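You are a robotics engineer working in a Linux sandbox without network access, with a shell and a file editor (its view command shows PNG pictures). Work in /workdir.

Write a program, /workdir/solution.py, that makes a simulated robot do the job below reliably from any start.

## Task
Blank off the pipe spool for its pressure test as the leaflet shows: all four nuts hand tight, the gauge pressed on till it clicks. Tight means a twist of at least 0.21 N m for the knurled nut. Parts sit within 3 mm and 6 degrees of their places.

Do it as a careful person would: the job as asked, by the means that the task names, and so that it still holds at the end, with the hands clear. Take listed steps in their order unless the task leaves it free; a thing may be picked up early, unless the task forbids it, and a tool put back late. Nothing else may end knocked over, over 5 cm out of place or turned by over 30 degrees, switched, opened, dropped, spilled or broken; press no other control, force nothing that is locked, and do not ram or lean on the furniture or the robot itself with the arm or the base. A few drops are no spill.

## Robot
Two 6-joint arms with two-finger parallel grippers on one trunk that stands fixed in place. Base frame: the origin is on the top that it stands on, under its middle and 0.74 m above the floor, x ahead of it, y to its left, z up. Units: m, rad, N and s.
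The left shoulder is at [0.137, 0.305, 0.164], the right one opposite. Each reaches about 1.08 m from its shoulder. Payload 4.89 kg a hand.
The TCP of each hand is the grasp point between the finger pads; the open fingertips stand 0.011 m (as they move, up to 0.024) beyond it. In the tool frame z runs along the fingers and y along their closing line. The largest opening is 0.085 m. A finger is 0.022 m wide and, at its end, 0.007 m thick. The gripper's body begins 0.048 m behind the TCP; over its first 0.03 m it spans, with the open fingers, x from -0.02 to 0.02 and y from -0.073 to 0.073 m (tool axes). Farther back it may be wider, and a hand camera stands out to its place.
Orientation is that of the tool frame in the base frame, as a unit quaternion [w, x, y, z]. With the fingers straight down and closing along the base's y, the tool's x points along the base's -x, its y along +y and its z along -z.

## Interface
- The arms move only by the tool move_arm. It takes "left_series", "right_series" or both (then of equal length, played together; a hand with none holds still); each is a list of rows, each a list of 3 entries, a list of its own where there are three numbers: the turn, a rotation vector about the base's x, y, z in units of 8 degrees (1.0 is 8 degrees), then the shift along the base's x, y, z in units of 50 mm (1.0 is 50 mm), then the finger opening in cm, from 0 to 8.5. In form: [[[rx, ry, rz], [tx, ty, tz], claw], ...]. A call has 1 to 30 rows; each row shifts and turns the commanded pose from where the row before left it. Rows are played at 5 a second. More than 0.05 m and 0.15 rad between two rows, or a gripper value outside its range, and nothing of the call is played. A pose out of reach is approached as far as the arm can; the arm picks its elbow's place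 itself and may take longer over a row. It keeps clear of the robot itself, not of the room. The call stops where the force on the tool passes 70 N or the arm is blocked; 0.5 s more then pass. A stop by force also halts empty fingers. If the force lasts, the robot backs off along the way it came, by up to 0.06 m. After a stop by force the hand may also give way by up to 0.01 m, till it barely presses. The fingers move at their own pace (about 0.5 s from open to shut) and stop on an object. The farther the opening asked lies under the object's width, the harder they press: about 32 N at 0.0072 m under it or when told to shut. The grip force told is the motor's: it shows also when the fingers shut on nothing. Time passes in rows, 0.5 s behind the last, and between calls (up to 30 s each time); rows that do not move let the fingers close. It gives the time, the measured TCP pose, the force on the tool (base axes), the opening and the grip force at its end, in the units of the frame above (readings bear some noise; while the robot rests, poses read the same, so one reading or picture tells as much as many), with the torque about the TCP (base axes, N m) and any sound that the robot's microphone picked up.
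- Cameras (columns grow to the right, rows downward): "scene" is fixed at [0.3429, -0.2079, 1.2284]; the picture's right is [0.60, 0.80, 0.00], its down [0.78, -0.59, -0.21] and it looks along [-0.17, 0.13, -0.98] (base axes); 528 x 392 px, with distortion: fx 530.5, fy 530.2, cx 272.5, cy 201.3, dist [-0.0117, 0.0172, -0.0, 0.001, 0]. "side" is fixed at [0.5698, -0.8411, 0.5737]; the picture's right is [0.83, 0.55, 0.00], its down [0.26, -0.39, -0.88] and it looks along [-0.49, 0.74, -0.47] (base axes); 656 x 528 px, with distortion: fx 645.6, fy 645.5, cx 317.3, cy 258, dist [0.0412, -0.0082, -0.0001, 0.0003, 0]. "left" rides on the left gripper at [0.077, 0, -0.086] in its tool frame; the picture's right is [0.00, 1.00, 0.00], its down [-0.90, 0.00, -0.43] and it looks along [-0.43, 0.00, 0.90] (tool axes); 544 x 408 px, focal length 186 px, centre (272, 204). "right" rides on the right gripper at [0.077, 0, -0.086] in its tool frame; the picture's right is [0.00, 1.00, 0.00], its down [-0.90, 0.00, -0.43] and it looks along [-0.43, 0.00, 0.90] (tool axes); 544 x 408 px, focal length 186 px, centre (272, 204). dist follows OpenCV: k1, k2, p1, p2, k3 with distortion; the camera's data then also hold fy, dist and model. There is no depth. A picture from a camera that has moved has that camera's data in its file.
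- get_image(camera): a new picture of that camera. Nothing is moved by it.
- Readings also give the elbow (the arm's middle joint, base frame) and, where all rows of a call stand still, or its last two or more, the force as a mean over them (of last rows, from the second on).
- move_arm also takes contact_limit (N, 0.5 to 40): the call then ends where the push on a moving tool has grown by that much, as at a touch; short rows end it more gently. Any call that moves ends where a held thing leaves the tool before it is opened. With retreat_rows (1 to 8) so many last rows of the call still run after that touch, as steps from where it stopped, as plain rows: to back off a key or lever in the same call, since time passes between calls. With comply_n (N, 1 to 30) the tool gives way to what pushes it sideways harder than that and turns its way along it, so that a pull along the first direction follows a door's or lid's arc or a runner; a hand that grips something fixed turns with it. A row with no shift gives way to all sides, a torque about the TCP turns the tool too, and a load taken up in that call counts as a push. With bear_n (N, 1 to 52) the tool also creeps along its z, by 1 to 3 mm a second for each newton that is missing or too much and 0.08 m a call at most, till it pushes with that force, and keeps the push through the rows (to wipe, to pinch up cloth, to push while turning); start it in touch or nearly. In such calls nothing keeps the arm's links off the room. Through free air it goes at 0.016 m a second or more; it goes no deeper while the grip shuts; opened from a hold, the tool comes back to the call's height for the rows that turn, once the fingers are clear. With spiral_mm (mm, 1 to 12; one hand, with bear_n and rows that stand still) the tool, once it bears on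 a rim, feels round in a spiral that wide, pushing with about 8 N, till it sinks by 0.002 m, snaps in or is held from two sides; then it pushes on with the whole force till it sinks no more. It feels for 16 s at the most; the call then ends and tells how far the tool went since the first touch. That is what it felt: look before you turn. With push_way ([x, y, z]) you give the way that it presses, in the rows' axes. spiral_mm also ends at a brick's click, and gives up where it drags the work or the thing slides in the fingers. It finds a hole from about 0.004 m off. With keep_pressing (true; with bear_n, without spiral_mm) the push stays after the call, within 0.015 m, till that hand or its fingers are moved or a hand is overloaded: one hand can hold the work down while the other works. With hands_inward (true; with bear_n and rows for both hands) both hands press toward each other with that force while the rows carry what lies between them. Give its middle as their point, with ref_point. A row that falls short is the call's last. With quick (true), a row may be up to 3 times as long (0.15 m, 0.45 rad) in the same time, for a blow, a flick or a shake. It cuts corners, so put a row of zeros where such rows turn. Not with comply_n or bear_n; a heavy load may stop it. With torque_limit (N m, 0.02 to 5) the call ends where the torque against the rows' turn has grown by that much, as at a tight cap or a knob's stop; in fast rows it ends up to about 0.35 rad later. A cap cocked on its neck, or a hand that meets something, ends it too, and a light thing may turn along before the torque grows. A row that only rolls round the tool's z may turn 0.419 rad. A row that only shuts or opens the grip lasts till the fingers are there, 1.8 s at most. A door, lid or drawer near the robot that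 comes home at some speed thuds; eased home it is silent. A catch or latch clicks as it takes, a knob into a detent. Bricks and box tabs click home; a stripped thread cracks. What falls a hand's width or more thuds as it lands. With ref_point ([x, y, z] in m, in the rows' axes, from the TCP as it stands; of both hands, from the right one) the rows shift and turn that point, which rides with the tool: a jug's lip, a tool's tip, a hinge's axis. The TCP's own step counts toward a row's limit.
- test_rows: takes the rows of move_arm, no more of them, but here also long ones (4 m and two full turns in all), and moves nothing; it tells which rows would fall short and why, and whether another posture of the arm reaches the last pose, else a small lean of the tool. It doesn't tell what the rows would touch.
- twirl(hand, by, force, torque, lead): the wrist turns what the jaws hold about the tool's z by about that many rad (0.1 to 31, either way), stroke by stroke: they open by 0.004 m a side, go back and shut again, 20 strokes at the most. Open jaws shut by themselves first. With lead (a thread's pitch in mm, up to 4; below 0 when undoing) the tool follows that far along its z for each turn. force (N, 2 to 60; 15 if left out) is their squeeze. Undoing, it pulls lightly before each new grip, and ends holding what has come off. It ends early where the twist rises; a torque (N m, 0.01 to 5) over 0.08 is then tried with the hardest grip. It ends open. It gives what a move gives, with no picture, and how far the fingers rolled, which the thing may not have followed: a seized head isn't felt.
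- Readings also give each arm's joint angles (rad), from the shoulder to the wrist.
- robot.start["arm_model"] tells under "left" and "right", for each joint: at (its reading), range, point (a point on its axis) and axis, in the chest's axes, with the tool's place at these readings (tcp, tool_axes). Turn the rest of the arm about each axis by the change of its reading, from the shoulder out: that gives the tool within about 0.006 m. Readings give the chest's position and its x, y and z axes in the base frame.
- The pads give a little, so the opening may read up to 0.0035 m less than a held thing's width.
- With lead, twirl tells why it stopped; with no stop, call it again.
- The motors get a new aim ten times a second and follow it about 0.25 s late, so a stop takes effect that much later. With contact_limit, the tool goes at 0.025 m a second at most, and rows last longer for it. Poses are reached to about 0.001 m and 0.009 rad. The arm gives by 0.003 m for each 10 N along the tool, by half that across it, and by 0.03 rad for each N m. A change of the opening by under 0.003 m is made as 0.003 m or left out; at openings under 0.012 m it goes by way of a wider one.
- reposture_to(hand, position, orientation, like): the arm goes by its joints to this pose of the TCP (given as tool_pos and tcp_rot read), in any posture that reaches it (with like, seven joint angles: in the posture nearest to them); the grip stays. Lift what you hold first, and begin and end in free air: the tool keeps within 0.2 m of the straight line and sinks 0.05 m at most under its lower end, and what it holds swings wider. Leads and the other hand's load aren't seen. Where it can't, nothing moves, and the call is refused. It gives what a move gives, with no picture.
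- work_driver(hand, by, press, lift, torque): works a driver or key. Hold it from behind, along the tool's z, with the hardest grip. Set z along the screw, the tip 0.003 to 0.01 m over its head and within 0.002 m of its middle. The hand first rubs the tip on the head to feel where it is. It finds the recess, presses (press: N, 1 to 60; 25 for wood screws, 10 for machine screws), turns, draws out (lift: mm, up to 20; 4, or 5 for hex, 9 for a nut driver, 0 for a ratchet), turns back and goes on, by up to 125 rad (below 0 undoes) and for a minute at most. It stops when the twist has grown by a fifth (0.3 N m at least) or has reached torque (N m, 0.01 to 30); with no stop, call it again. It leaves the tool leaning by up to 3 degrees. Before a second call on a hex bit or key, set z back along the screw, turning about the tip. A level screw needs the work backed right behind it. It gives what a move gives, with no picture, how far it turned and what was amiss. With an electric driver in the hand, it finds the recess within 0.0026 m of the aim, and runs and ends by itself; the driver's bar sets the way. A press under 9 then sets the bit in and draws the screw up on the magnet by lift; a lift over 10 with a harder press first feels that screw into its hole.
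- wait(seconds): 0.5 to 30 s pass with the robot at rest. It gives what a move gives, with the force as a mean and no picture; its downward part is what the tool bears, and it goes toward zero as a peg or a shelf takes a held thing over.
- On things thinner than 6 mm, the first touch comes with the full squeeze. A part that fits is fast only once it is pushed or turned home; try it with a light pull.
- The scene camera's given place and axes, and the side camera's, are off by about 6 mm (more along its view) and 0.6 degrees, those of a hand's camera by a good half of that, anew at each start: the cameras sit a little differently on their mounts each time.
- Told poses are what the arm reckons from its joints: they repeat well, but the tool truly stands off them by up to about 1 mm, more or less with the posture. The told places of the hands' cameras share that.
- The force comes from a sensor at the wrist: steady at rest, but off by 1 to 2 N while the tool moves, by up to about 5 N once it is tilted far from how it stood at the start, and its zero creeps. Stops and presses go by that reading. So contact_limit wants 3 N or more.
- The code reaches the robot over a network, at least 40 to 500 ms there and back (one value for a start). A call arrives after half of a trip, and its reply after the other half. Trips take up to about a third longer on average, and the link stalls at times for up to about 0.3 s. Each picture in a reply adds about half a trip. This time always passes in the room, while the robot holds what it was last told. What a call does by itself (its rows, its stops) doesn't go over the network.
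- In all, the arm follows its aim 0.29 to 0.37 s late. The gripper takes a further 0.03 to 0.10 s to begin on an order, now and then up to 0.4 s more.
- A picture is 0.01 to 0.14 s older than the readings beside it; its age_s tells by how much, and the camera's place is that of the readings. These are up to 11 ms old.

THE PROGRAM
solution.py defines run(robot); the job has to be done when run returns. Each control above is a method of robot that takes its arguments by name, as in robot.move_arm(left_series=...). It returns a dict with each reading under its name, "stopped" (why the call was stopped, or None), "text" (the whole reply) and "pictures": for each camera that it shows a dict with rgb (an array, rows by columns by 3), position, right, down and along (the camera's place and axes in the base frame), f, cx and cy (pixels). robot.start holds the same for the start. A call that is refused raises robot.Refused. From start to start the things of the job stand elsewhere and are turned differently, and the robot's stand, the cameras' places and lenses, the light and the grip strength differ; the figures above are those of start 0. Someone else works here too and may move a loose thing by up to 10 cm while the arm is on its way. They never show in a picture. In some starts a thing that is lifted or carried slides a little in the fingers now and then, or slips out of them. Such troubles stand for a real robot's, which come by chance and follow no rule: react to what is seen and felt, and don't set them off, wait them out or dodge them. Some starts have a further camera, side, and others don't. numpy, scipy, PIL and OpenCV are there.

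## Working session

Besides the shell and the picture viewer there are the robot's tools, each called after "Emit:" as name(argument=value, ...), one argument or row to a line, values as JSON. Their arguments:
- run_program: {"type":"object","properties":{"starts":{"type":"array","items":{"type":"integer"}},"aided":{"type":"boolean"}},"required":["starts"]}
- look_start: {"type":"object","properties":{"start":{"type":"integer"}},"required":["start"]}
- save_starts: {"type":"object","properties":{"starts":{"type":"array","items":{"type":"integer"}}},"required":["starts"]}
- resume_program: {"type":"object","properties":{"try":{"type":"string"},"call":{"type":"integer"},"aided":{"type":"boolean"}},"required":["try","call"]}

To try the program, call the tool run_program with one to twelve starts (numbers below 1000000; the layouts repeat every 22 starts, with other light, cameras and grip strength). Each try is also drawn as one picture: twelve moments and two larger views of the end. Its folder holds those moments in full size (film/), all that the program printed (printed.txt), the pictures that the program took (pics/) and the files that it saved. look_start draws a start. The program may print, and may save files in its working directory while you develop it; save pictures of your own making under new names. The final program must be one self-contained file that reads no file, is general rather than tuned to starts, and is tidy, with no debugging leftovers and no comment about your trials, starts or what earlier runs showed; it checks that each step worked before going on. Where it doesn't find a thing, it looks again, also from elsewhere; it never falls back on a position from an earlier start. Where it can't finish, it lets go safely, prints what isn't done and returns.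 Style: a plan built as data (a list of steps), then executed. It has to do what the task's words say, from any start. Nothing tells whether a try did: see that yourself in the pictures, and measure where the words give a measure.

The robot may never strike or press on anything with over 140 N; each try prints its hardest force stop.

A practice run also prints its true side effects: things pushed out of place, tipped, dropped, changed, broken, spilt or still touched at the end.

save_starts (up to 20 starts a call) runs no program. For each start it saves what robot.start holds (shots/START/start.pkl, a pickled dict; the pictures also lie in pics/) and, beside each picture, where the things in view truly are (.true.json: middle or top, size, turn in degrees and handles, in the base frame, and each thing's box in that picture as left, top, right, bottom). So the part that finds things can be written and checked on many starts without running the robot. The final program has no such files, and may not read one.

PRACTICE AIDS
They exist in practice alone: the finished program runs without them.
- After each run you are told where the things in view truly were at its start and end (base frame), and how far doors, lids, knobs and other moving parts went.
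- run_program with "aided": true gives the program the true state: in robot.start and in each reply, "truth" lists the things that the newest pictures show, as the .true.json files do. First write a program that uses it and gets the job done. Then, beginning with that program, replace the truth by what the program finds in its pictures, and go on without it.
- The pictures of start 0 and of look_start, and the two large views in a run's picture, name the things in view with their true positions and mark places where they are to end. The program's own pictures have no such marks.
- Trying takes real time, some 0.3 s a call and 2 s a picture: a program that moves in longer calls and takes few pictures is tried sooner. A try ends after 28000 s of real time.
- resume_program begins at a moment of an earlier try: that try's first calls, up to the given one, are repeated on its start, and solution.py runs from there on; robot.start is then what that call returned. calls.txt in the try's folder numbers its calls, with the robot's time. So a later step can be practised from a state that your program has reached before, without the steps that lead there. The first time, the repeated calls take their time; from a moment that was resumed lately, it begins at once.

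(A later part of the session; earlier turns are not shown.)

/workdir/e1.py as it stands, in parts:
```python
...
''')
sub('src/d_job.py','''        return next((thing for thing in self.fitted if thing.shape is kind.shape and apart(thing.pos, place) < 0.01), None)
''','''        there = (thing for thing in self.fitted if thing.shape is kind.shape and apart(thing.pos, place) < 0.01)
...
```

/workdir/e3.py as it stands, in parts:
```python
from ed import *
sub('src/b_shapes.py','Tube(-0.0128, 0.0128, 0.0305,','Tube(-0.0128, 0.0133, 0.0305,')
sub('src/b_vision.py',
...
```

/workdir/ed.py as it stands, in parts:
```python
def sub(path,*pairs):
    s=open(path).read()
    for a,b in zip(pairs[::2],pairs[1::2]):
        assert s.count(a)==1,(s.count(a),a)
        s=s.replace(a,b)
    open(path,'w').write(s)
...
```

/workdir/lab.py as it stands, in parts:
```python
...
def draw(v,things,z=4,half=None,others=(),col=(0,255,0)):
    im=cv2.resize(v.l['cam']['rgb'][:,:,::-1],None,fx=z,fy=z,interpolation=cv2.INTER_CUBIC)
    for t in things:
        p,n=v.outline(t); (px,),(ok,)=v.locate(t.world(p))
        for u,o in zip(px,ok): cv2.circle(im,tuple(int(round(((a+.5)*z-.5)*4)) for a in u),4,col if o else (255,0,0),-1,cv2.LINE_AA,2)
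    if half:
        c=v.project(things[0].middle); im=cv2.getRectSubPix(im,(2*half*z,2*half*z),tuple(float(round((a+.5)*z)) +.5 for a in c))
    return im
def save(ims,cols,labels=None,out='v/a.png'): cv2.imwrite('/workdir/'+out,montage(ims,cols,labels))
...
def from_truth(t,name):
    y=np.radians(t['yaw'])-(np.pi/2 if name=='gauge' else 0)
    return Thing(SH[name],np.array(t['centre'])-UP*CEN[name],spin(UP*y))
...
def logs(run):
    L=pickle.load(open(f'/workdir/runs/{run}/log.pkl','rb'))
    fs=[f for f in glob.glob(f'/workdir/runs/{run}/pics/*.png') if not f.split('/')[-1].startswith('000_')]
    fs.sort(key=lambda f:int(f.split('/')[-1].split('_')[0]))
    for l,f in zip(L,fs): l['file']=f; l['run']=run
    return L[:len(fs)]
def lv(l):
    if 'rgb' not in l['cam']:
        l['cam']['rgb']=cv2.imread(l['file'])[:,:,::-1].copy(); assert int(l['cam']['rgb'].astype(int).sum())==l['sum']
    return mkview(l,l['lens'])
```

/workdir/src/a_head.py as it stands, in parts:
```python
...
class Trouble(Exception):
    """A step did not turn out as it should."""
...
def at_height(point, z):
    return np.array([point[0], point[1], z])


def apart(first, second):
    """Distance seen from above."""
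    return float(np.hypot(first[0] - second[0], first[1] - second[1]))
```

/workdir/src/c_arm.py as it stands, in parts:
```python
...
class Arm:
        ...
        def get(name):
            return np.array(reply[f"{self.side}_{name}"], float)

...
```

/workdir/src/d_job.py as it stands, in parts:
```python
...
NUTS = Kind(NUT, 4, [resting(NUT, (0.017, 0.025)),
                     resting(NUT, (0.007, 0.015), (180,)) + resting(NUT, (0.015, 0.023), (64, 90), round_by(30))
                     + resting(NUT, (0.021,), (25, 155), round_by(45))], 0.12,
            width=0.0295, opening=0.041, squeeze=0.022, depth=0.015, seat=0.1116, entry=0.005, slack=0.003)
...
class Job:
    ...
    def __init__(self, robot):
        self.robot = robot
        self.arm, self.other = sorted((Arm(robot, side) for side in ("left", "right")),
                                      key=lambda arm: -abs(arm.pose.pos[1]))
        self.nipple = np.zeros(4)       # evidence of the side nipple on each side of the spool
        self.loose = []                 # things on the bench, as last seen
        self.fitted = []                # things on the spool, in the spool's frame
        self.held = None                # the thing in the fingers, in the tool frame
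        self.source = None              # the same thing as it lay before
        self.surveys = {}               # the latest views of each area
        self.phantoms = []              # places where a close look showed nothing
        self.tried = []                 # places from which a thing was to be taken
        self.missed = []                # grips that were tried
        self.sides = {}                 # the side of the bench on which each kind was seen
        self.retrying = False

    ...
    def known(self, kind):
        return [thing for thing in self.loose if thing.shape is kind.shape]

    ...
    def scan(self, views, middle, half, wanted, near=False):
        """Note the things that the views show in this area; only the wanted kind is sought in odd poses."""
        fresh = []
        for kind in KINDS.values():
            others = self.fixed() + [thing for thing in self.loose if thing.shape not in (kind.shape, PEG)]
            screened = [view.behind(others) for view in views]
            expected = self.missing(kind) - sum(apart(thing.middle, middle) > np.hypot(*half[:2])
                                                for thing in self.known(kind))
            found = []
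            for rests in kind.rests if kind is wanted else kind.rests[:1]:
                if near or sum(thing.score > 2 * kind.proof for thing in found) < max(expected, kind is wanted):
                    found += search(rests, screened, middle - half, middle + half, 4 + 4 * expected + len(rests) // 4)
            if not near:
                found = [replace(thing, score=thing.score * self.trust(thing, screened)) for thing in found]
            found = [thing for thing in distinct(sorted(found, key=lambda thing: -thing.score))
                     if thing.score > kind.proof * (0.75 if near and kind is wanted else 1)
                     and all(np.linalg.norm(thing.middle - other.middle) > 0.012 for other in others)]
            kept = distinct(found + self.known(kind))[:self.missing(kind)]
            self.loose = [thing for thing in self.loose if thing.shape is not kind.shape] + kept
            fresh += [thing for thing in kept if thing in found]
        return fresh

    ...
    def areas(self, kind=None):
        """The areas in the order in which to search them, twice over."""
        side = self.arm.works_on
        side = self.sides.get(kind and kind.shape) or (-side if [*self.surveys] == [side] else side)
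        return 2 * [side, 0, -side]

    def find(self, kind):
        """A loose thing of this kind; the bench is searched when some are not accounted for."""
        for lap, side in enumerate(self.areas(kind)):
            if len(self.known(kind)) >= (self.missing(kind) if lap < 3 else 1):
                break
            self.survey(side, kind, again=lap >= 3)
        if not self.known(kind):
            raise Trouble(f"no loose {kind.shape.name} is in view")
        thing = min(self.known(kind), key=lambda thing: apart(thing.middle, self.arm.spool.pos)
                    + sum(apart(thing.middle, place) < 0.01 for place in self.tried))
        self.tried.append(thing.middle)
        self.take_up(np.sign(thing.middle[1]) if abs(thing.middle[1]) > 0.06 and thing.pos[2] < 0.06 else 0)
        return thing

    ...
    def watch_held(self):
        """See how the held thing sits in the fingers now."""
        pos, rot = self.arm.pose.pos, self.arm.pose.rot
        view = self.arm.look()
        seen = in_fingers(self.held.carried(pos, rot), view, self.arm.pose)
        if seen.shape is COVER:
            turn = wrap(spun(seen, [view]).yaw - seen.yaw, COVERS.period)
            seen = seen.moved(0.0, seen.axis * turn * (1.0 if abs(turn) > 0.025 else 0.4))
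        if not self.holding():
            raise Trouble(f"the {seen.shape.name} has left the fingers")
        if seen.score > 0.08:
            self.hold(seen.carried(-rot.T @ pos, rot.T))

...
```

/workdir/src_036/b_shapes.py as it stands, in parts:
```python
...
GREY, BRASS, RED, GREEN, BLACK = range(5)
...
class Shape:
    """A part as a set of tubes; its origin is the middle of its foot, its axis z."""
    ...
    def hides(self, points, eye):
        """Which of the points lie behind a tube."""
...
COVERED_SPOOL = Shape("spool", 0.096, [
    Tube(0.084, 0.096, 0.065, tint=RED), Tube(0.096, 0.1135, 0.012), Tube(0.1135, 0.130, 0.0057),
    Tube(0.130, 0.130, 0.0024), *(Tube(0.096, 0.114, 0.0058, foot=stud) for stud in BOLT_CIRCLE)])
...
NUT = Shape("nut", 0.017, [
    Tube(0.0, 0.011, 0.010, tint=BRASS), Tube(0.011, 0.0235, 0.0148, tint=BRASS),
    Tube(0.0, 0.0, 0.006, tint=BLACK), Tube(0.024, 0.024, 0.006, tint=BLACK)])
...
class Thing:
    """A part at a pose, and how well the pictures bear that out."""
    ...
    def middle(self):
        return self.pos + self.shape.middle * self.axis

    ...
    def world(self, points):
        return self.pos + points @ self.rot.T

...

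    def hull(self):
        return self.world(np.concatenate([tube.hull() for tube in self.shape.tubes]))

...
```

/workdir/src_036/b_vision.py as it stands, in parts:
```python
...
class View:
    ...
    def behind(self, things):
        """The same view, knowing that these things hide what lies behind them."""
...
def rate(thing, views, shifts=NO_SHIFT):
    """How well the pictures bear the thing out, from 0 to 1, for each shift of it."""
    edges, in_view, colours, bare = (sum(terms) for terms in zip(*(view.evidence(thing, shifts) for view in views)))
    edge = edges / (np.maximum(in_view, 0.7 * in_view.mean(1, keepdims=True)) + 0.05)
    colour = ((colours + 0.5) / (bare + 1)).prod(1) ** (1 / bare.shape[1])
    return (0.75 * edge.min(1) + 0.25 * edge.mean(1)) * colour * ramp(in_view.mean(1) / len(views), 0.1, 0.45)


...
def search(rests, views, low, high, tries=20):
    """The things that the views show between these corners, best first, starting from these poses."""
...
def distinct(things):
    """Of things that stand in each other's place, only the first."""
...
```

View /workdir/v/a.png

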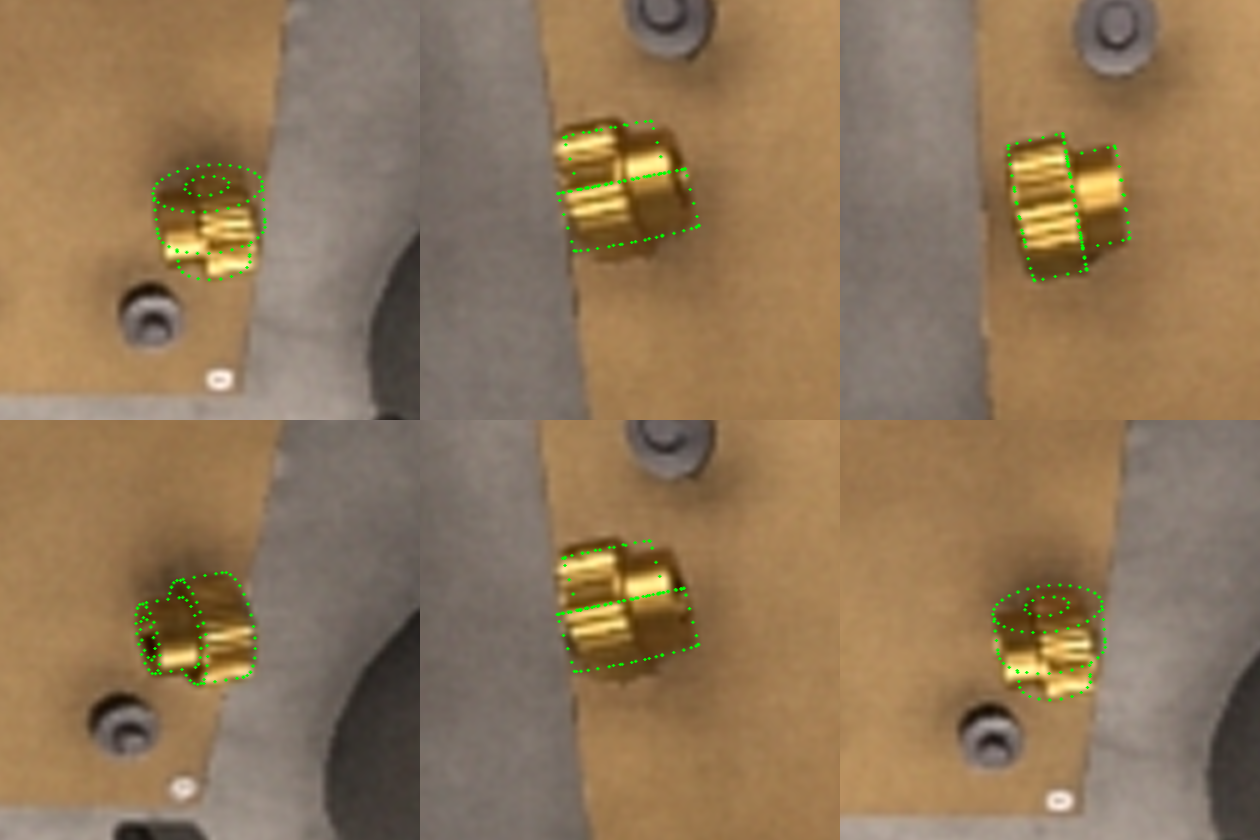

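```bash
cd /workdir && cat > t.py <<'E'
from lab import *
import glob,os
S=[]
for d in sorted(glob.glob('runs/*/log.pkl')):
    run=d.split('/')[1]
    if int(run[:3])<19: continue
    try: L=logs(run)
    except Exception as e: print(run,e); continue
    seen={}
    for i,l in enumerate(L):
        if not l.get('truth') or not np.any(l['lens']): continue
        for t in l['truth']:
            if 'nut' in t['name'] and t['tilt']>20 and t['centre'][2]<0.04 and np.linalg.norm(np.array(t['centre'])-l['pos'])>0.05:
                key=tuple(np.round(np.array(t['centre'])/0.004).astype(int))
                seen.setdefault(key,(t,[]))[1].append(i)
    for k,(t,idx) in seen.items():
        print(run,t['centre'],t['tilt'],[(i,round(L[i]['pos'][2],2)) for i in idx if apart(L[i]['pos'],t['centre'])<0.2][:12])
        S.append((run,t,[i for i in idx if apart(L[i]['pos'],t['centre'])<0.2]))
pickle.dump(S,open('lying.pkl','wb'))
E
python t.py | sed 's/np.float64//g' | cut -c1-200
```

```text
020_start12 [-1.938, 2.658, -0.728] 180 []
020_start8 [0.285, -0.01, 0.012] 180 [(56, (0.22)), (57, (0.22)), (58, (0.22)), (59, (0.22)), (62, (0.19)), (63, (0.08))]
020_start8 [0.189, -0.048, 0.018] 148 [(65, (0.22)), (66, (0.22)), (67, (0.22)), (68, (0.22)), (69, (0.22)), (70, (0.22)), (71, (0.19)), (72, (0.09))]
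020_start8 [0.143, -0.131, 0.02] 180 [(73, (0.19)), (74, (0.1))]
020_start8 [0.223, -0.06, 0.02] 180 [(76, (0.22)), (77, (0.22)), (78, (0.22)), (79, (0.22)), (80, (0.22)), (81, (0.22)), (82, (0.19)), (83, (0.09))]
020_start8 [0.122, -0.18, 0.02] 180 [(89, (0.22)), (90, (0.22)), (91, (0.19)), (92, (0.1))]
020_start9 [-0.749, 1.066, -0.725] 90 []
025_start20 [0.132, -0.107, 0.022] 71 [(133, (0.1)), (134, (0.1)), (135, (0.1))]
027_start2 [0.303, 0.054, 0.015] 90 [(77, (0.19)), (96, (0.22)), (98, (0.09)), (99, (0.09)), (100, (0.09))]
027_start2 [0.126, 0.259, 0.023] 90 [(101, (0.1)), (102, (0.1)), (103, (0.1))]
027_start2 [0.123, 0.243, 0.023] 90 [(104, (0.1)), (105, (0.1)), (106, (0.1)), (107, (0.1)), (108, (0.1)), (109, (0.1))]
027_start2 [0.221, -0.294, 0.015] 90 [(110, (0.2)), (111, (0.2)), (112, (0.09)), (113, (0.09)), (114, (0.09))]
027_start6 [-0.017, 0.313, 0.012] 180 [(73, (0.22)), (74, (0.22)), (75, (0.09)), (76, (0.09)), (77, (0.09))]
027_start6 [0.239, 0.024, 0.015] 90 [(78, (0.09)), (79, (0.09)), (80, (0.09))]
027_start6 [0.176, 0.244, 0.023] 90 [(81, (0.1)), (82, (0.1)), (83, (0.1))]
033_start46 [0.176, 0.018, 0.012] 180 [(56, (0.2)), (57, (0.2)), (60, (0.13)), (61, (0.09)), (62, (0.09))]
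033_start46 [0.249, -0.001, 0.012] 180 [(63, (0.1)), (64, (0.1)), (65, (0.1)), (66, (0.08)), (67, (0.08)), (68, (0.08))]
033_start46 [0.249, 0.026, 0.015] 90 [(69, (0.1)), (70, (0.1)), (71, (0.1)), (72, (0.16)), (73, (0.2)), (77, (0.16)), (78, (0.2)), (82, (0.16)), (83, (0.2)), (84, (0.1)), (85, (0.1)), (86, (0.1))]
033_start46 [0.142, 0.244, 0.023] 90 [(106, (0.1)), (107, (0.1)), (108, (0.1)), (109, (0.1)), (110, (0.1)), (111, (0.1)), (112, (0.1)), (113, (0.1)), (114, (0.1)), (117, (0.1)), (118, (0.1)), (119, (0
033_start46 [0.112, 0.231, 0.023] 90 [(125, (0.22)), (126, (0.22)), (127, (0.1)), (128, (0.1)), (129, (0.1))]
033_start46 [0.164, 0.2, 0.023] 90 [(130, (0.1)), (131, (0.1)), (132, (0.1)), (133, (0.1)), (134, (0.1)), (135, (0.1)), (136, (0.1)), (137, (0.1)), (138, (0.1))]
033_start46 [0.239, 0.025, 0.015] 90 [(139, (0.2)), (140, (0.2)), (141, (0.09)), (142, (0.09)), (143, (0.09))]
033_start46 [0.176, 0.202, 0.023] 90 [(144, (0.1)), (145, (0.1)), (146, (0.1))]
034_start1 [0.152, -0.036, 0.015] 90 [(34, (0.2)), (35, (0.2)), (36, (0.22)), (37, (0.22)), (38, (0.22)), (39, (0.22)), (42, (0.14)), (43, (0.1)), (44, (0.1)), (45, (0.16)), (46, (0.2)), (47, (0.15))]
034_start1 [0.152, -0.032, 0.015] 90 [(60, (0.26)), (61, (0.26)), (62, (0.22)), (63, (0.22)), (64, (0.1)), (65, (0.1)), (66, (0.1)), (67, (0.15)), (68, (0.15)), (69, (0.15)), (70, (0.22)), (71, (0.26)
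034_start7 [0.125, 0.117, 0.023] 90 [(41, (0.2)), (42, (0.2)), (43, (0.22)), (44, (0.22)), (45, (0.22)), (46, (0.22)), (49, (0.1)), (50, (0.1)), (51, (0.1)), (52, (0.16)), (53, (0.2)), (54, (0.15))]
036_start57 [0.171, -0.027, 0.012] 180 [(49, (0.2)), (50, (0.2)), (51, (0.22)), (52, (0.22)), (53, (0.08)), (54, (0.08)), (55, (0.08))]
036_start57 [0.114, -0.078, 0.023] 90 [(56, (0.1)), (57, (0.1)), (58, (0.1))]
036_start59 [0.109, -0.284, 0.023] 90 [(75, (0.22)), (76, (0.22)), (81, (0.22)), (82, (0.22)), (89, (0.22)), (90, (0.22)), (95, (0.22)), (96, (0.22)), (103, (0.22)), (104, (0.22)), (109, (0.22)), (110
036_start73 [0.12, 0.131, 0.023] 90 [(56, (0.2)), (57, (0.2)), (58, (0.22)), (59, (0.22)), (64, (0.09)), (65, (0.1)), (66, (0.1)), (67, (0.16)), (68, (0.2)), (69, (0.1)), (70, (0.1)), (71, (0.1))]
```

```bash
cd /workdir && cat > t_ly.py <<'E'
from lab import *
import sys
CASES=[('020_start8',(56,57)),('020_start8',(65,66)),('025_start20',(133,134,135)),('027_start2',(98,99,100)),('027_start2',(101,102,103)),('027_start2',(104,105,106)),('027_start2',(112,113,114)),
('027_start6',(73,74)),('027_start6',(75,76,77)),('027_start6',(78,79,80)),('027_start6',(81,82,83)),('033_start46',(69,70,71)),('033_start46',(106,107,108)),('033_start46',(125,126)),('033_start46',(127,128,129)),
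('033_start46',(130,131,132)),('033_start46',(144,145,146)),('034_start1',(36,37)),('034_start1',(38,39)),('034_start7',(43,44)),('034_start7',(45,46)),('034_start7',(49,50,51)),('036_start57',(51,52)),('036_start57',(56,57,58)),
('036_start59',(75,76)),('036_start59',(81,82)),('036_start59',(89,90)),('036_start73',(58,59)),('036_start73',(64,65,66))]
LG={}
def evaluate(label):
    print(label)
    for run,idx in CASES:
        L=LG.setdefault(run,logs(run)) if run not in LG else LG[run]
        vs=[lv(L[i]) for i in idx]
        ts={tuple(t['centre']):t for i in idx for t in L[i]['truth'] if 'nut' in t['name'] or 'gauge' in t['name']}.values()
        mid=np.mean([L[i]['pos'] for i in idx],0)
        t=min([t for t in ts if 'nut' in t['name'] and t['tilt']>20],key=lambda t:apart(t['centre'],mid))
        c=at_height(t['centre'],0)
        far=len(idx)==2
        if far: m,h=np.array([.17,.22*np.sign(mid[1]),0]),np.array([.215,.24,0])
        else: m,h=c,np.array([.04,.04,0])
        sp=Thing(COVERED_SPOOL,*L[idx[0]]['spool'])
        vs=[v.behind([sp]) for v in vs]
        f=[]
        for rests in NUTS.rests: f+=search(rests,vs,m-h,m+h,8+len(rests)//4)
        f=distinct(sorted(f,key=lambda x:-x.score))
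        good=[x for x in f if apart(x.middle,c)<0.014]; bad=[x for x in f if all(apart(x.middle,u['centre'])>0.02 for u in ts)]
        g=good[0] if good else None
        print('%-12s %-16s true tilt %3d z%.3f'%(run,idx,t['tilt'],t['centre'][2]), 'got %.3f tilt %3.0f err %s'%(g.score,np.degrees(g.tilt),np.round(1000*(g.pos+0.012*g.axis-t['centre']),0)) if g else 'none','| false',['%.3f (%.2f %.2f)'%(x.score,*x.middle[:2]) for x in bad[:2]],flush=True)
if sys.argv[1]=='A':
    def facing(self,eye):
        seen=~self.hides(self.skin,eye)
        ray=eye-self.skin
        seen&=(self.tints!=BLACK)|(np.abs(ray[:,2])>0.6*np.linalg.norm(ray,axis=1))|(self is not NUT)
        return self.skin[seen],self.tints[seen]
    Shape.facing=facing
evaluate(sys.argv[1])
E
(python t_ly.py 0 > o0.txt &  python t_ly.py A > oA.txt; wait); paste -d'\n' o0.txt oA.txt | cut -c1-160
```

```text
0
A
020_start8   (56, 57)         true tilt 180 z0.012 got 0.298 tilt   0 err [-1. -1. -0.] | false ['0.081 (0.05 0.08)', '0.076 (0.15 0.20)']
020_start8   (56, 57)         true tilt 180 z0.012 got 0.298 tilt   0 err [-1. -1. -0.] | false ['0.084 (0.15 0.20)', '0.081 (0.05 0.08)']
020_start8   (65, 66)         true tilt 148 z0.018 none | false ['0.168 (0.06 0.21)', '0.101 (0.16 0.20)']
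020_start8   (65, 66)         true tilt 148 z0.018 none | false ['0.168 (0.06 0.21)', '0.101 (0.16 0.20)']
025_start20  (133, 134, 135)  true tilt  71 z0.022 got 0.165 tilt  81 err [2. 1. 1.] | false []
025_start20  (133, 134, 135)  true tilt  71 z0.022 got 0.125 tilt  25 err [ 1. -1. -6.] | false []
027_start2   (98, 99, 100)    true tilt  90 z0.015 got 0.158 tilt  90 err [1. 1. 0.] | false []
027_start2   (98, 99, 100)    true tilt  90 z0.015 got 0.145 tilt  90 err [1. 1. 0.] | false []
027_start2   (101, 102, 103)  true tilt  90 z0.023 got 0.239 tilt  90 err [ 1.  1. -0.] | false []
027_start2   (101, 102, 103)  true tilt  90 z0.023 got 0.196 tilt  90 err [ 1.  1. -0.] | false []
027_start2   (104, 105, 106)  true tilt  90 z0.023 got 0.231 tilt  90 err [-0.  1. -0.] | false []
027_start2   (104, 105, 106)  true tilt  90 z0.023 got 0.189 tilt  90 err [-0.  1. -0.] | false []
027_start2   (112, 113, 114)  true tilt  90 z0.015 got 0.211 tilt  90 err [1. 0. 0.] | false []
027_start2   (112, 113, 114)  true tilt  90 z0.015 got 0.183 tilt  90 err [1. 0. 0.] | false []
027_start6   (73, 74)         true tilt 180 z0.012 got 0.282 tilt 180 err [-0.  1.  0.] | false []
027_start6   (73, 74)         true tilt 180 z0.012 got 0.282 tilt 180 err [-0.  1.  0.] | false []
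027_start6   (75, 76, 77)     true tilt 180 z0.012 got 0.237 tilt 180 err [0. 0. 0.] | false []
027_start6   (75, 76, 77)     true tilt 180 z0.012 got 0.237 tilt 180 err [0. 0. 0.] | false []
027_start6   (78, 79, 80)     true tilt  90 z0.015 got 0.222 tilt  90 err [-0.  0.  0.] | false []
027_start6   (78, 79, 80)     true tilt  90 z0.015 got 0.167 tilt  64 err [ 1.  0. -2.] | false []
027_start6   (81, 82, 83)     true tilt  90 z0.023 got 0.162 tilt  90 err [0. 0. 0.] | false []
027_start6   (81, 82, 83)     true tilt  90 z0.023 got 0.177 tilt  90 err [0. 0. 0.] | false []
033_start46  (69, 70, 71)     true tilt  90 z0.015 got 0.227 tilt  88 err [-0.  0.  1.] | false []
033_start46  (69, 70, 71)     true tilt  90 z0.015 got 0.176 tilt  88 err [-0.  0.  1.] | false []
033_start46  (106, 107, 108)  true tilt  90 z0.023 got 0.252 tilt  90 err [0. 0. 0.] | false []
033_start46  (106, 107, 108)  true tilt  90 z0.023 got 0.201 tilt  90 err [0. 0. 0.] | false []
033_start46  (125, 126)       true tilt  90 z0.023 got 0.163 tilt  90 err [1. 1. 0.] | false []
033_start46  (125, 126)       true tilt  90 z0.023 got 0.190 tilt  90 err [1. 1. 0.] | false []
033_start46  (127, 128, 129)  true tilt  90 z0.023 got 0.249 tilt  89 err [1. 0. 1.] | false []
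033_start46  (127, 128, 129)  true tilt  90 z0.023 got 0.213 tilt  90 err [1. 0. 0.] | false []
033_start46  (130, 131, 132)  true tilt  90 z0.023 got 0.238 tilt  90 err [ 1. -0.  0.] | false []
033_start46  (130, 131, 132)  true tilt  90 z0.023 got 0.183 tilt  90 err [ 1. -0.  0.] | false []
033_start46  (144, 145, 146)  true tilt  90 z0.023 got 0.210 tilt  90 err [-1. -1.  0.] | false []
033_start46  (144, 145, 146)  true tilt  90 z0.023 got 0.188 tilt  90 err [-1. -1.  0.] | false []
034_start1   (36, 37)         true tilt  90 z0.015 none | false []
034_start1   (36, 37)         true tilt  90 z0.015 none | false []
034_start1   (38, 39)         true tilt  90 z0.015 none | false []
034_start1   (38, 39)         true tilt  90 z0.015 none | false []
034_start7   (43, 44)         true tilt  90 z0.023 got 0.079 tilt   5 err [ -6.   0. -12.] | false []
034_start7   (43, 44)         true tilt  90 z0.023 got 0.079 tilt   5 err [ -6.   0. -12.] | false []
034_start7   (45, 46)         true tilt  90 z0.023 none | false []
034_start7   (45, 46)         true tilt  90 z0.023 none | false []
034_start7   (49, 50, 51)     true tilt  90 z0.023 got 0.191 tilt  90 err [-1. -0.  0.] | false []
034_start7   (49, 50, 51)     true tilt  90 z0.023 got 0.167 tilt  90 err [-1. -0.  0.] | false []
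036_start57  (51, 52)         true tilt 180 z0.012 got 0.276 tilt 176 err [ 0. -1.  2.] | false []
036_start57  (51, 52)         true tilt 180 z0.012 got 0.276 tilt 176 err [ 0. -1.  2.] | false []
036_start57  (56, 57, 58)     true tilt  90 z0.023 got 0.193 tilt  90 err [-0. -0.  1.] | false []
036_start57  (56, 57, 58)     true tilt  90 z0.023 got 0.167 tilt  90 err [-0. -0.  1.] | false []
036_start59  (75, 76)         true tilt  90 z0.023 got 0.072 tilt  64 err [ -0.  -5. -10.] | false ['0.050 (0.36 -0.16)', '0.039 (0.37 -0.09)']
036_start59  (75, 76)         true tilt  90 z0.023 got 0.103 tilt  90 err [ 5. -0.  0.] | false ['0.050 (0.36 -0.16)', '0.035 (0.38 -0.17)']
036_start59  (81, 82)         true tilt  90 z0.023 got 0.099 tilt  64 err [-1.  0. -2.] | false ['0.058 (0.38 -0.20)', '0.047 (0.38 -0.05)']
036_start59  (81, 82)         true tilt  90 z0.023 got 0.096 tilt  64 err [-1.  0. -2.] | false ['0.058 (0.38 -0.20)', '0.047 (0.38 -0.05)']
036_start59  (89, 90)         true tilt  90 z0.023 got 0.073 tilt  64 err [-2. -1. -2.] | false ['0.046 (0.37 -0.17)', '0.044 (0.37 -0.09)']
036_start59  (89, 90)         true tilt  90 z0.023 got 0.106 tilt  90 err [ 0. -2. -8.] | false ['0.043 (0.38 -0.17)', '0.041 (0.36 -0.09)']
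036_start73  (58, 59)         true tilt  90 z0.023 got 0.059 tilt   0 err [-2.  4. -3.] | false []
036_start73  (58, 59)         true tilt  90 z0.023 got 0.059 tilt   0 err [-2.  4. -3.] | false []
036_start73  (64, 65, 66)     true tilt  90 z0.023 got 0.231 tilt  90 err [-0. -1.  0.] | false []
036_start73  (64, 65, 66)     true tilt  90 z0.023 got 0.159 tilt  90 err [-0. -1.  0.] | false []
```

```bash
cd /workdir && sed -n 86,97p runs/036_start59/say.txt | cut -c1-200; grep -h 'held #' runs/036_*/say.txt | awk '{print}' | grep -v 'tw 0 ' | cut -c1-160; cat > t.py <<'E'
from lab import *
ims=[];lab=[]
for run,idx in (('036_start59',(54,55,56,57)),('036_start57',(72,))):
    L=logs(run)
    for i in idx:
        l=L[i]; v=lv(l)
        ts=[t for t in l['truth'] if 'nut' in t['name']]
        t=min(ts,key=lambda t:np.linalg.norm(t['centre']-l['pos']))
        th=from_truth(t,'nut'); 
        print(run,i,(th.middle-l['pos'])@l['rot']*1000,t['tilt'],rate(th,[v]))
        ims.append(draw(v,[th],6,35)); lab.append(run[-2:]+' '+str(i))
save(ims,3,lab)
E
python t.py
```

```text
 671/ 705   close nut(0.1229 -0.1451 0.0249 t0 y0 s0.42) err [-0.1  0.9 -0.1] true tilt 0 yaw -86.0
 680/ 710   feel 0.0399 False [ 0.1232 -0.1449  0.0395] y-0.65 l0 [0.  0.4 0.9]
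 682/ 712   grip 0.022 0.0292
 690/ 724   held #54 [-0.1  0.4 11. ] tw 0 s0.10 err [-0.4 -0.1  3.1] true tilt 1 yaw -1.0
 694/ 728   feel 0.1276 True [0.1145 0.0447 0.1444] y0.78 l1 [ 0.  -2.9 -3.3]
 704/ 740   wiggle (0.0005, 0.0018) [0.1143 0.0447 0.1445] y0.78 l-0 [0.1 0.4 3.4]
 714/ 753   wiggle (0.002, 0.0032) [0.1142 0.0446 0.1445] y0.78 l-0 [0.  1.3 3.8]
 715/ 756   held #55 [ 2.8  0.3 11. ] tw 0 s0.13 err [-2.  -2.1  4.5] true tilt 1 yaw -1.0
 719/ 759   feel 0.1276 True [0.1168 0.0487 0.1464] y0.78 l0 [0.3 0.6 1.2]
 729/ 768   wiggle (0.0005, 0.0018) [0.1165 0.0482 0.1463] y0.78 l0 [0.3 0.8 3.3]
 740/ 779   wiggle (0.002, 0.0032) [0.1148 0.0446 0.1447] y0.78 l-0 [0.6 0.9 3.4]
 741/ 782   held #56 [ 3.6  0.3 11. ] tw 0 s0.11 err [-2.9 -2.5  5.7] true tilt 1 yaw -1.0
 101/ 114   held #11 [-0.2 33.3 21. ] tw -0 s0.50 err [-0.1  1.1  1.5] true tilt 0 yaw -89.0
 152/ 165   held #16 [-1.7  0.5 17.6] tw 16 s0.41 err [0.1 0.2 0.9] true tilt 16 yaw -90.0
 272/ 284   held #29 [-0.7 -0.1 20.1] tw -0 s0.57 err [ 0.1 -0.1 -0.4] true tilt 1 yaw -23.0
 362/ 392   held #39 [-0.6  0.1 19.1] tw -0 s0.42 err [ 0.5 -0.6  0.5] true tilt 1 yaw -179.0
 469/ 511   held #49 [ 0.   0.  14.6] tw -0 s0.27 err [ 0.6  0.2 -0.2] true tilt 0 yaw -133.0
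 598/ 650   held #54 [-0.   0.1 14.7] tw -0 s0.29 err [-0.1  0.4  0.2] true tilt 0 yaw -36.0
 720/ 781   held #59 [-0.2  0.  14.9] tw -0 s0.25 err [ 0.8 -0.4 -0.5] true tilt 0 yaw -127.0
1036/1109   held #69 [0.  0.1 6.2] tw -0 s0.17 err [ 0.2  0.5 -0.7] true tilt 0 yaw -90.0
 112/ 120   held #11 [-0.6 33.2 20.6] tw -0 s0.42 err [ 1.3  1.  -0.7] true tilt 0 yaw -92.0
 165/ 173   held #16 [ 0.7 -0.3 17.2] tw -0 s0.40 err [-0.5 -1.2 -0. ] true tilt 0 yaw -90.0
 364/ 395   held #34 [ 0.1  0.  19.4] tw -0 s0.39 err [ 0.4  0.4 -0.7] true tilt 1 yaw 91.0
 716/ 765   held #62 [-1.   0.1 14.7] tw -0 s0.26 err [ 0.2  0.4 -0.3] true tilt 1 yaw 131.0
 978/1016   held #72 [ 2.6  0.  14.9] tw 7 s0.20 err [-1.4  2.3  3.1] true tilt 1 yaw 22.0
1038/1070   held #78 [-0.  -0.2 14.9] tw -0 s0.16 err [-0.4  0.  -0.4] true tilt 1 yaw 37.0
1382/1419   held #88 [0.4 0.1 6.2] tw -0 s0.16 err [-0.2  0.1 -1. ] true tilt 0 yaw -90.0
 105/ 116   held #11 [-0.1 33.2 20.2] tw -0 s0.41 err [-0.6 -1.   0.2] true tilt 0 yaw 90.0
 145/ 162   held #16 [ 0.4 -0.  16.8] tw -0 s0.42 err [-0.   0.2  0.8] true tilt 0 yaw 90.0
 260/ 290   held #29 [-0.2  0.  19.4] tw -0 s0.43 err [ 0.4 -0.1  0.2] true tilt 5 yaw 110.0
 600/ 694   held #57 [-0.1 -0.  15.1] tw -0 s0.25 err [-0.2 -0.2  0.1] true tilt 0 yaw -49.0
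 629/ 730   held #58 [ 0.8 -0.1 15.1] tw -0 s0.25 err [0.7 0.9 1.1] true tilt 1 yaw -53.0
 790/ 907   held #68 [-0.2  0.1 15.4] tw -0 s0.24 err [ 0.4  0.8 -0.4] true tilt 0 yaw -162.0
1016/1119   held #90 [-0.  -0.1 15.2] tw -0 s0.17 err [ 0.8 -0.6 -0.1] true tilt 1 yaw 0.0
1208/1344   held #95 [ 0.3 -0.   6.6] tw -0 s0.16 err [ 1.  -0.5 -0.1] true tilt 0 yaw 90.0
 117/ 115   held #11 [ 0.4 33.3 20.5] tw -0 s0.48 err [-0.   0.7  0.6] true tilt 1 yaw -96.0
 172/ 167   held #16 [-0.1  0.4 17.3] tw -0 s0.45 err [ 0.2 -0.4  0.9] true tilt 0 yaw -90.0
 311/ 294   held #29 [ 0.3 -0.2 19.5] tw -0 s0.50 err [-0.2  0.2 -0.5] true tilt 0 yaw -8.0
 366/ 354   held #34 [-0.2  0.4 19.4] tw -0 s0.48 err [0.4 0.6 0. ] true tilt 1 yaw 103.0
 852/ 892   held #63 [ 0.1  0.3 15.6] tw -0 s0.20 err [-0.1 -0.2 -0.1] true tilt 0 yaw 0.0
 109/ 124   held #11 [-0.9 33.6 21. ] tw -0 s0.38 err [-1.1 -0.3  0.6] true tilt 0 yaw 83.0
 156/ 167   held #16 [ 0.5  0.1 16.9] tw -0 s0.45 err [-0.2  0.3  0.2] true tilt 0 yaw 90.0
 284/ 316   held #29 [ 0.   0.3 19.9] tw -22 s0.35 err [-0.5  0.   0.8] true tilt 6 yaw -55.0
 335/ 395   held #34 [-0.1 -0.2 19.3] tw 10 s0.50 err [ 0.3 -0.5  1.1] true tilt 1 yaw -22.0
 378/ 440   held #39 [-1.  -0.1 19.4] tw -0 s0.47 err [-0.4 -0.1 -0.7] true tilt 2 yaw -44.0
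1091/1187   held #69 [-4.7  0.2 10. ] tw -0 s0.18 err [-4.5  0.4 -3.1] true tilt 0 yaw 90.0
 105/ 113   held #11 [ 0.7 33.3 20.8] tw -0 s0.54 err [-0.2  0.2  0.2] true tilt 0 yaw -81.0
 158/ 168   held #16 [-0.2  0.3 17.3] tw -0 s0.39 err [ 0.8 -0.8  0.4] true tilt 0 yaw -90.0
 284/ 293   held #29 [-0.6 -0.3 19.2] tw -0 s0.52 err [-0.2 -0.3 -0.2] true tilt 0 yaw -8.0
 597/ 643   held #54 [-0.3  0.2 14.5] tw -0 s0.23 err [ 0.1  0.4 -0.1] true tilt 1 yaw -55.0
1052/1129   held #69 [-0.1  0.   6.6] tw -0 s0.17 err [-0.3  0.3 -0.6] true tilt 0 yaw -90.0
 104/ 114   held #11 [-0.5 33.5 20.2] tw -0 s0.51 err [0.1 0.7 0. ] true tilt 0 yaw -96.0
 155/ 160   held #16 [ 0.7  0.  17.7] tw -0 s0.45 err [-0.8 -0.2 -0.1] true tilt 0 yaw -90.0
 276/ 284   held #29 [-0.4 -0.1 19.3] tw -0 s0.44 err [ 0.6 -0.2 -0.6] true tilt 1 yaw -15.0
 370/ 388   held #39 [ 0.  -0.1 19. ] tw -0 s0.36 err [ 0.4 -0.5  0.7] true tilt 1 yaw -172.0
 843/ 870   held #64 [ 0.7 -0.1 14.9] tw -0 s0.26 err [-0.   0.5 -0.1] true tilt 0 yaw 7.0
1061/1127   held #69 [0.5 0.2 6.2] tw -0 s0.18 err [ 0.1  0.6 -0.7] true tilt 0 yaw -90.0
 108/ 115   held #11 [-0.1 33.1 20.7] tw -0 s0.46 err [-0.6 -0.7  1.1] true tilt 1 yaw 83.0
 151/ 163   held #16 [-0.1  0.2 17.1] tw -0 s0.42 err [0.2 0.4 0.4] true tilt 0 yaw 90.0
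 325/ 367   held #34 [-2.8  0.3 18.9] tw -0 s0.49 err [ 1.7  2.7 -0.6] true tilt 3 yaw -7.0
 370/ 416   held #39 [ 0.4  0.4 19.9] tw -0 s0.36 err [ 1.  -0.3 -0.3] true tilt 2 yaw -14.0
 478/ 560   held #49 [ 1.3 -0.2 14.7] tw -0 s0.24 err [ 0.2  0.6 -1. ] true tilt 1 yaw 174.0
 626/ 708   held #57 [-2.6  0.2 14.9] tw -0 s0.29 err [ 0.5  1.1 -0.6] true tilt 0 yaw -74.0
 758/ 843   held #62 [-0.1  0.2 14.7] tw -0 s0.22 err [-0.1  0.5 -0.8] true tilt 0 yaw -161.0
1139/1252   held #72 [-0.3 -0.   5.8] tw -0 s0.19 err [ 0.9  0.6 -0.5] true tilt 1 yaw 91.0
 122/ 120   held #11 [-0.3 33.  20.9] tw -0 s0.43 err [0.1 0.3 0.6] true tilt 0 yaw -98.0
 325/ 310   held #29 [-0.4 -0.1 19.8] tw -0 s0.43 err [-0.8  0.1 -0.4] true tilt 2 yaw -8.0
 697/ 667   held #54 [ 0.3  0.1 14.3] tw -0 s0.21 err [-0.5 -0.7 -0.5] true tilt 0 yaw -49.0
 982/ 929   held #64 [ 0.3 -0.  14.3] tw -0 s0.24 err [-0.3 -0.1 -0.1] true tilt 0 yaw 86.0
1217/1179   held #69 [-0.5 -0.   6. ] tw 1 s0.19 err [ 0.3  0.1 -0. ] true tilt 0 yaw -90.0
 101/ 106   held #11 [-0.2 33.  20.2] tw -0 s0.51 err [-0.1  0.8  0.3] true tilt 0 yaw -90.0
 147/ 148   held #16 [-0.2 -0.2 17.3] tw -0 s0.38 err [ 0.1 -0.6  0.8] true tilt 0 yaw -90.0
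 334/ 349   held #36 [-0.6  0.1 19.7] tw -0 s0.51 err [-0.4 -0.8 -0.2] true tilt 2 yaw -1.0
 527/ 571   held #54 [-0.4  0.1 21.3] tw -0 s0.52 err [-0.8 -0.3 -0.4] true tilt 0 yaw 53.0
 706/ 751   held #64 [ 0.3  0.1 14.9] tw -0 s0.16 err [-1.1 -1.   0.2] true tilt 1 yaw -63.0
 831/ 869   held #69 [-0.1 -0.1 14.7] tw -0 s0.20 err [-0.2  0.5 -0.3] true tilt 1 yaw 134.0
1201/1303   held #79 [0.1 0.  6.4] tw -0 s0.17 err [-0.9 -0.1 -0.5] true tilt 1 yaw -90.0
 106/ 111   held #11 [-1.8 33.5 21.3] tw -0 s0.34 err [-1.  -1.   0.5] true tilt 0 yaw 82.0
 149/ 154   held #16 [ 0.1 -0.2 16.6] tw -0 s0.41 err [-0.7 -0.2  0.5] true tilt 0 yaw 180.0
 266/ 276   held #29 [-0.5  0.1 19.4] tw -0 s0.42 err [-0.9 -0.2 -1. ] true tilt 1 yaw -19.0
 352/ 375   held #39 [-1.  -0.3 19.9] tw -0 s0.55 err [-0.6 -0.2  0.6] true tilt 0 yaw -14.0
 399/ 423   held #44 [-0.5  0.3 19.8] tw -0 s0.37 err [-0.1  0.1  0. ] true tilt 2 yaw -136.0
 562/ 594   held #54 [ 0.9  0.1 15.1] tw -0 s0.32 err [ 0.3  0.4 -0.3] true tilt 0 yaw -44.0
 818/ 849   held #64 [ 0.2  0.1 15. ] tw -0 s0.28 err [-0.5 -0.2 -0.2] true tilt 0 yaw 101.0
1016/1073   held #69 [-5.4  0.3 15.8] tw 6 s0.19 err [-4.2 -0.1 -8. ] true tilt 1 yaw 90.0
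 237/ 249   held #23 [-0.2  0.3 17. ] tw -0 s0.40 err [0.  0.7 0.2] true tilt 0 yaw -180.0
 360/ 370   held #36 [-0.5 -0.3 19.5] tw -0 s0.45 err [ 0.1  0.1 -0.2] true tilt 2 yaw -10.0
 408/ 419   held #41 [-2.9 -0.2 19.7] tw -0 s0.53 err [ 1.   0.7 -1.1] true tilt 3 yaw -37.0
 772/ 792   held #67 [ 0.2 -0.2 15.2] tw -0 s0.21 err [0.1 0.2 0.6] true tilt 1 yaw -133.0
 941/ 943   held #75 [ 0.3 -0.  14.9] tw -0 s0.25 err [ 0.8  0.1 -0.2] true tilt 0 yaw 31.0
1066/1053   held #80 [ 0.7 -0.1 14.7] tw -0 s0.26 err [ 0.4  0.3 -0. ] true tilt 1 yaw 83.0
1419/1408   held #90 [-3.3  0.2  9.9] tw 10 s0.25 err [ 0.2 -0.2 -2. ] true tilt 4 yaw 92.0
036_start59 54 [-0.42  0.2  14.1 ] 1 [0.08]
036_start59 55 [-0.06  0.42 15.5 ] 1 [0.16]
036_start59 56 [-0.24  0.04 16.7 ] 1 [0.09]
036_start59 57 [ 0.24 -0.56 16.1 ] 0 [0.11]
036_start57 72 [ 0.61 -0.29 18.  ] 1 [0.22]
```

View /workdir/v/a.png

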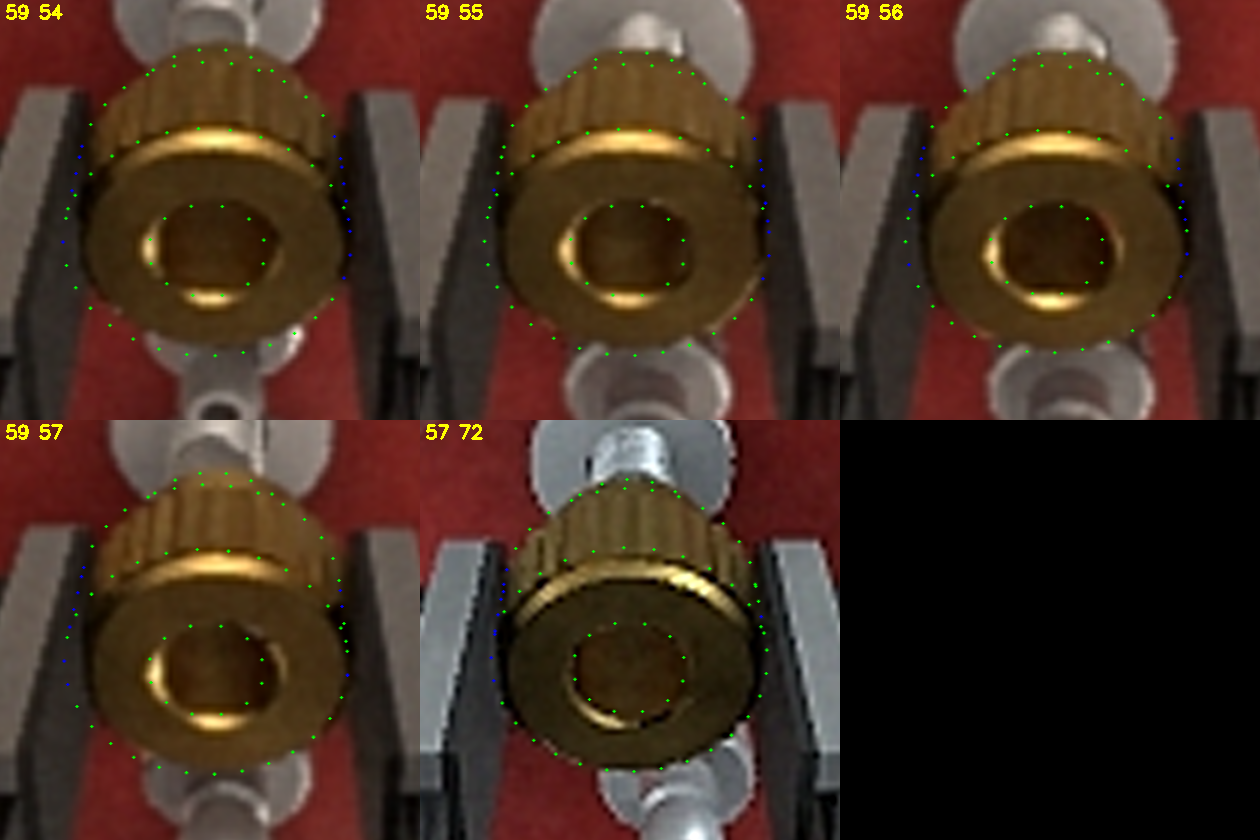

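```bash
cd /workdir && for s in 60 65 73; do echo == $s; awk '/set the gauge on/{f=1} /press the gauge/{f=0} f' runs/036_start$s/say.txt | cut -c1-170 | head -24; done; grep -l 'held #69 \[-' runs/036_*/say.txt; cat slides.py | head -30
```

```text
== 60
1059/1156 set the gauge on
1075/1173   scan #68 3.3s gauge(0.0509 0.1493 0.0785 t0 y-1 s0.31)
1075/1173   close gauge(0.0509 0.1493 0.0785 t0 y-1 s0.31) err [-0.1 -0.7 -0. ] true tilt 0 yaw 90.0
1084/1179   feel 0.085 False [0.0511 0.1491 0.0849] y3.13 l-0 [0.3 0.  0.8]
1086/1181   grip 0.0 0.0628
1091/1187   held #69 [-4.7  0.2 10. ] tw -0 s0.18 err [-4.5  0.4 -3.1] true tilt 0 yaw 90.0
1094/1191   feel 0.1845 True [ 0.1049 -0.0816  0.2068] y3.13 l0 [ 0.1 -0.5 -1.6]
1104/1211   wiggle (0.0005, 0.0018) [ 0.1046 -0.0809  0.197 ] y3.13 l0 [-0.3  1.3  0.2]
1105/1213   grip 0.085 0.0853
1108/1216   shows #70 True gauge(0.1005 -0.0810 0.1862 t0 y-0 s0.15) err [-0.1 -0.9 -0. ] true tilt 0 yaw 90.0
== 65
1166/1275 set the gauge on
1184/1291   scan #78 3.4s gauge(0.1988 -0.1506 0.0785 t0 y-1 s0.26)
1184/1291   close gauge(0.1988 -0.1506 0.0785 t0 y179 s0.26) err [-0.2 -0.6  0. ] true tilt 0 yaw -91.0
1194/1296   feel 0.085 False [ 0.1991 -0.151   0.0848] y-0.01 l-0 [-0.3 -0.1 -0.3]
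1196/1297   grip 0.0 0.0628
1201/1303   held #79 [0.1 0.  6.4] tw -0 s0.17 err [-0.9 -0.1 -0.5] true tilt 1 yaw -90.0
1205/1307   feel 0.1809 True [0.1505 0.0783 0.1924] y-0.00 l0 [-0.6  0.1 -2.2]
1206/1309   grip 0.085 0.0853
1209/1311   shows #80 True gauge(0.1502 0.0784 0.1858 t0 y-180 s0.13) err [-0.9  0.2 -0. ] true tilt 0 yaw -90.0
== 73
1385/1383 set the gauge on
1402/1397   scan #89 3.0s gauge(0.0517 0.1505 0.0785 t0 y-0 s0.34)
1402/1397   close gauge(0.0517 0.1505 0.0785 t0 y-0 s0.34) err [ 0.7  0.5 -0. ] true tilt 0 yaw 90.0
1412/1401   feel 0.085 False [0.0521 0.1502 0.0842] y3.13 l0 [ 0.1  0.3 -0.2]
1414/1403   grip 0.0 0.0627
1419/1408   held #90 [-3.3  0.2  9.9] tw 10 s0.25 err [ 0.2 -0.2 -2. ] true tilt 4 yaw 92.0
1425/1413   feel 0.1837 True [ 0.1051 -0.0814  0.2084] y3.15 l-10 [ 0.4  0.1 -1.7]
1435/1430   wiggle (0.0005, 0.0018) [ 0.1055 -0.0811  0.2082] y3.15 l-10 [-0.2  1.  -0.1]
1444/1448   wiggle (0.002, 0.0032) [ 0.1038 -0.08    0.1942] y3.15 l-10 [-1.1  0.9  2.2]
1446/1451   grip 0.085 0.0851
1450/1453   shows #91 True gauge(0.1014 -0.0801 0.1862 t0 y2 s0.18) err [0.6 0.7 0. ] true tilt 0 yaw 92.0
runs/036_start60/say.txt
runs/036_start61/say.txt
runs/036_start64/say.txt
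runs/036_start65/say.txt
runs/036_start66/say.txt
import re,numpy as np,sys,glob
for f in sorted(glob.glob(sys.argv[1]+'*/say.txt')):
    D={}
    for l in open(f):
        m=re.search(r'rel (\w+) \[(.*)\] (\S+) (\S+) (\S+)',l)
        if m: D.setdefault(m[1],[]).append((np.array(m[2].split(),float),float(m[3]),float(m[5])))
    print(f)
    for k,v in D.items():
        if max(np.abs(x[0]-v[0][0]).max() for x in v)>1.6 or max(abs(x[1]-v[0][1]) for x in v)>2:
            o=[]
            for x in v:
                if not o or np.abs(x[0]-o[-1][0]).max()>1.3 or abs(x[1]-o[-1][1])>2: o.append(x)
            print('  ',k,' '.join('(%.0f %.0f %.0f|%d)'%(*x[0],x[1]) for x in o[:8]))
```

```bash
cd /workdir && cat ed.py && cat > e.py <<'E'
from ed import sub
sub('src/d_job.py',"""            found = [thing for thing in distinct(sorted(found, key=lambda thing: -thing.score))
                     if thing.score > kind.proof * (0.75 if near and kind is wanted else 1)
                     and all(np.linalg.norm(thing.middle - other.middle) > 0.012 for other in others)]
""","""            found = [thing for thing in distinct(sorted(found, key=lambda thing: -thing.score))
                     if not any(thing.within(other) for other in others)]
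            if kind is wanted:
                self.hints += found
            found = [thing for thing in found if thing.score > kind.proof * (0.75 if near and kind is wanted else 1)]
""",
"""        for lap, side in enumerate(self.areas(kind)):
            if len(self.known(kind)) >=""","""        self.hints = []
        for lap, side in enumerate(self.areas(kind)):
            if len(self.known(kind)) >=""",
"""        if not self.known(kind):
            raise Trouble(f"no loose {kind.shape.name} is in view")
""","""        if not self.known(kind):
            if not self.hints:
                raise Trouble(f"no loose {kind.shape.name} is in view")
            self.loose.append(max(self.hints, key=lambda thing: thing.score))      # a near look will tell
""",
"""        self.phantoms = []              # places""","""        self.hints = []                 # all finds of the latest search, however faint
        self.phantoms = []              # places""",
"if seen.score > 0.08:","if seen.score > 0.12:")
sub('src/b_shapes.py',"""    def hull(self):
        return self.world(""","""    def within(self, other):
        \"\"\"Whether its middle lies in the other thing.\"\"\"
        return np.linalg.norm(self.middle - np.linspace(other.pos, other.middle, 9), axis=1).min() < 0.012

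    def hull(self):
        return self.world(""")
E
python e.py && ./mk.sh x_dev.py
```

```text
def sub(path,*pairs):
    s=open(path).read()
    for a,b in zip(pairs[::2],pairs[1::2]):
        assert s.count(a)==1,(s.count(a),a)
        s=s.replace(a,b)
    open(path,'w').write(s)
def between(path,a,b,new):
    s=open(path).read(); i=s.index(a); j=s.index(b,i) if b else len(s)
    open(path,'w').write(s[:i]+new+s[j:])
1613 ../solution.py
```

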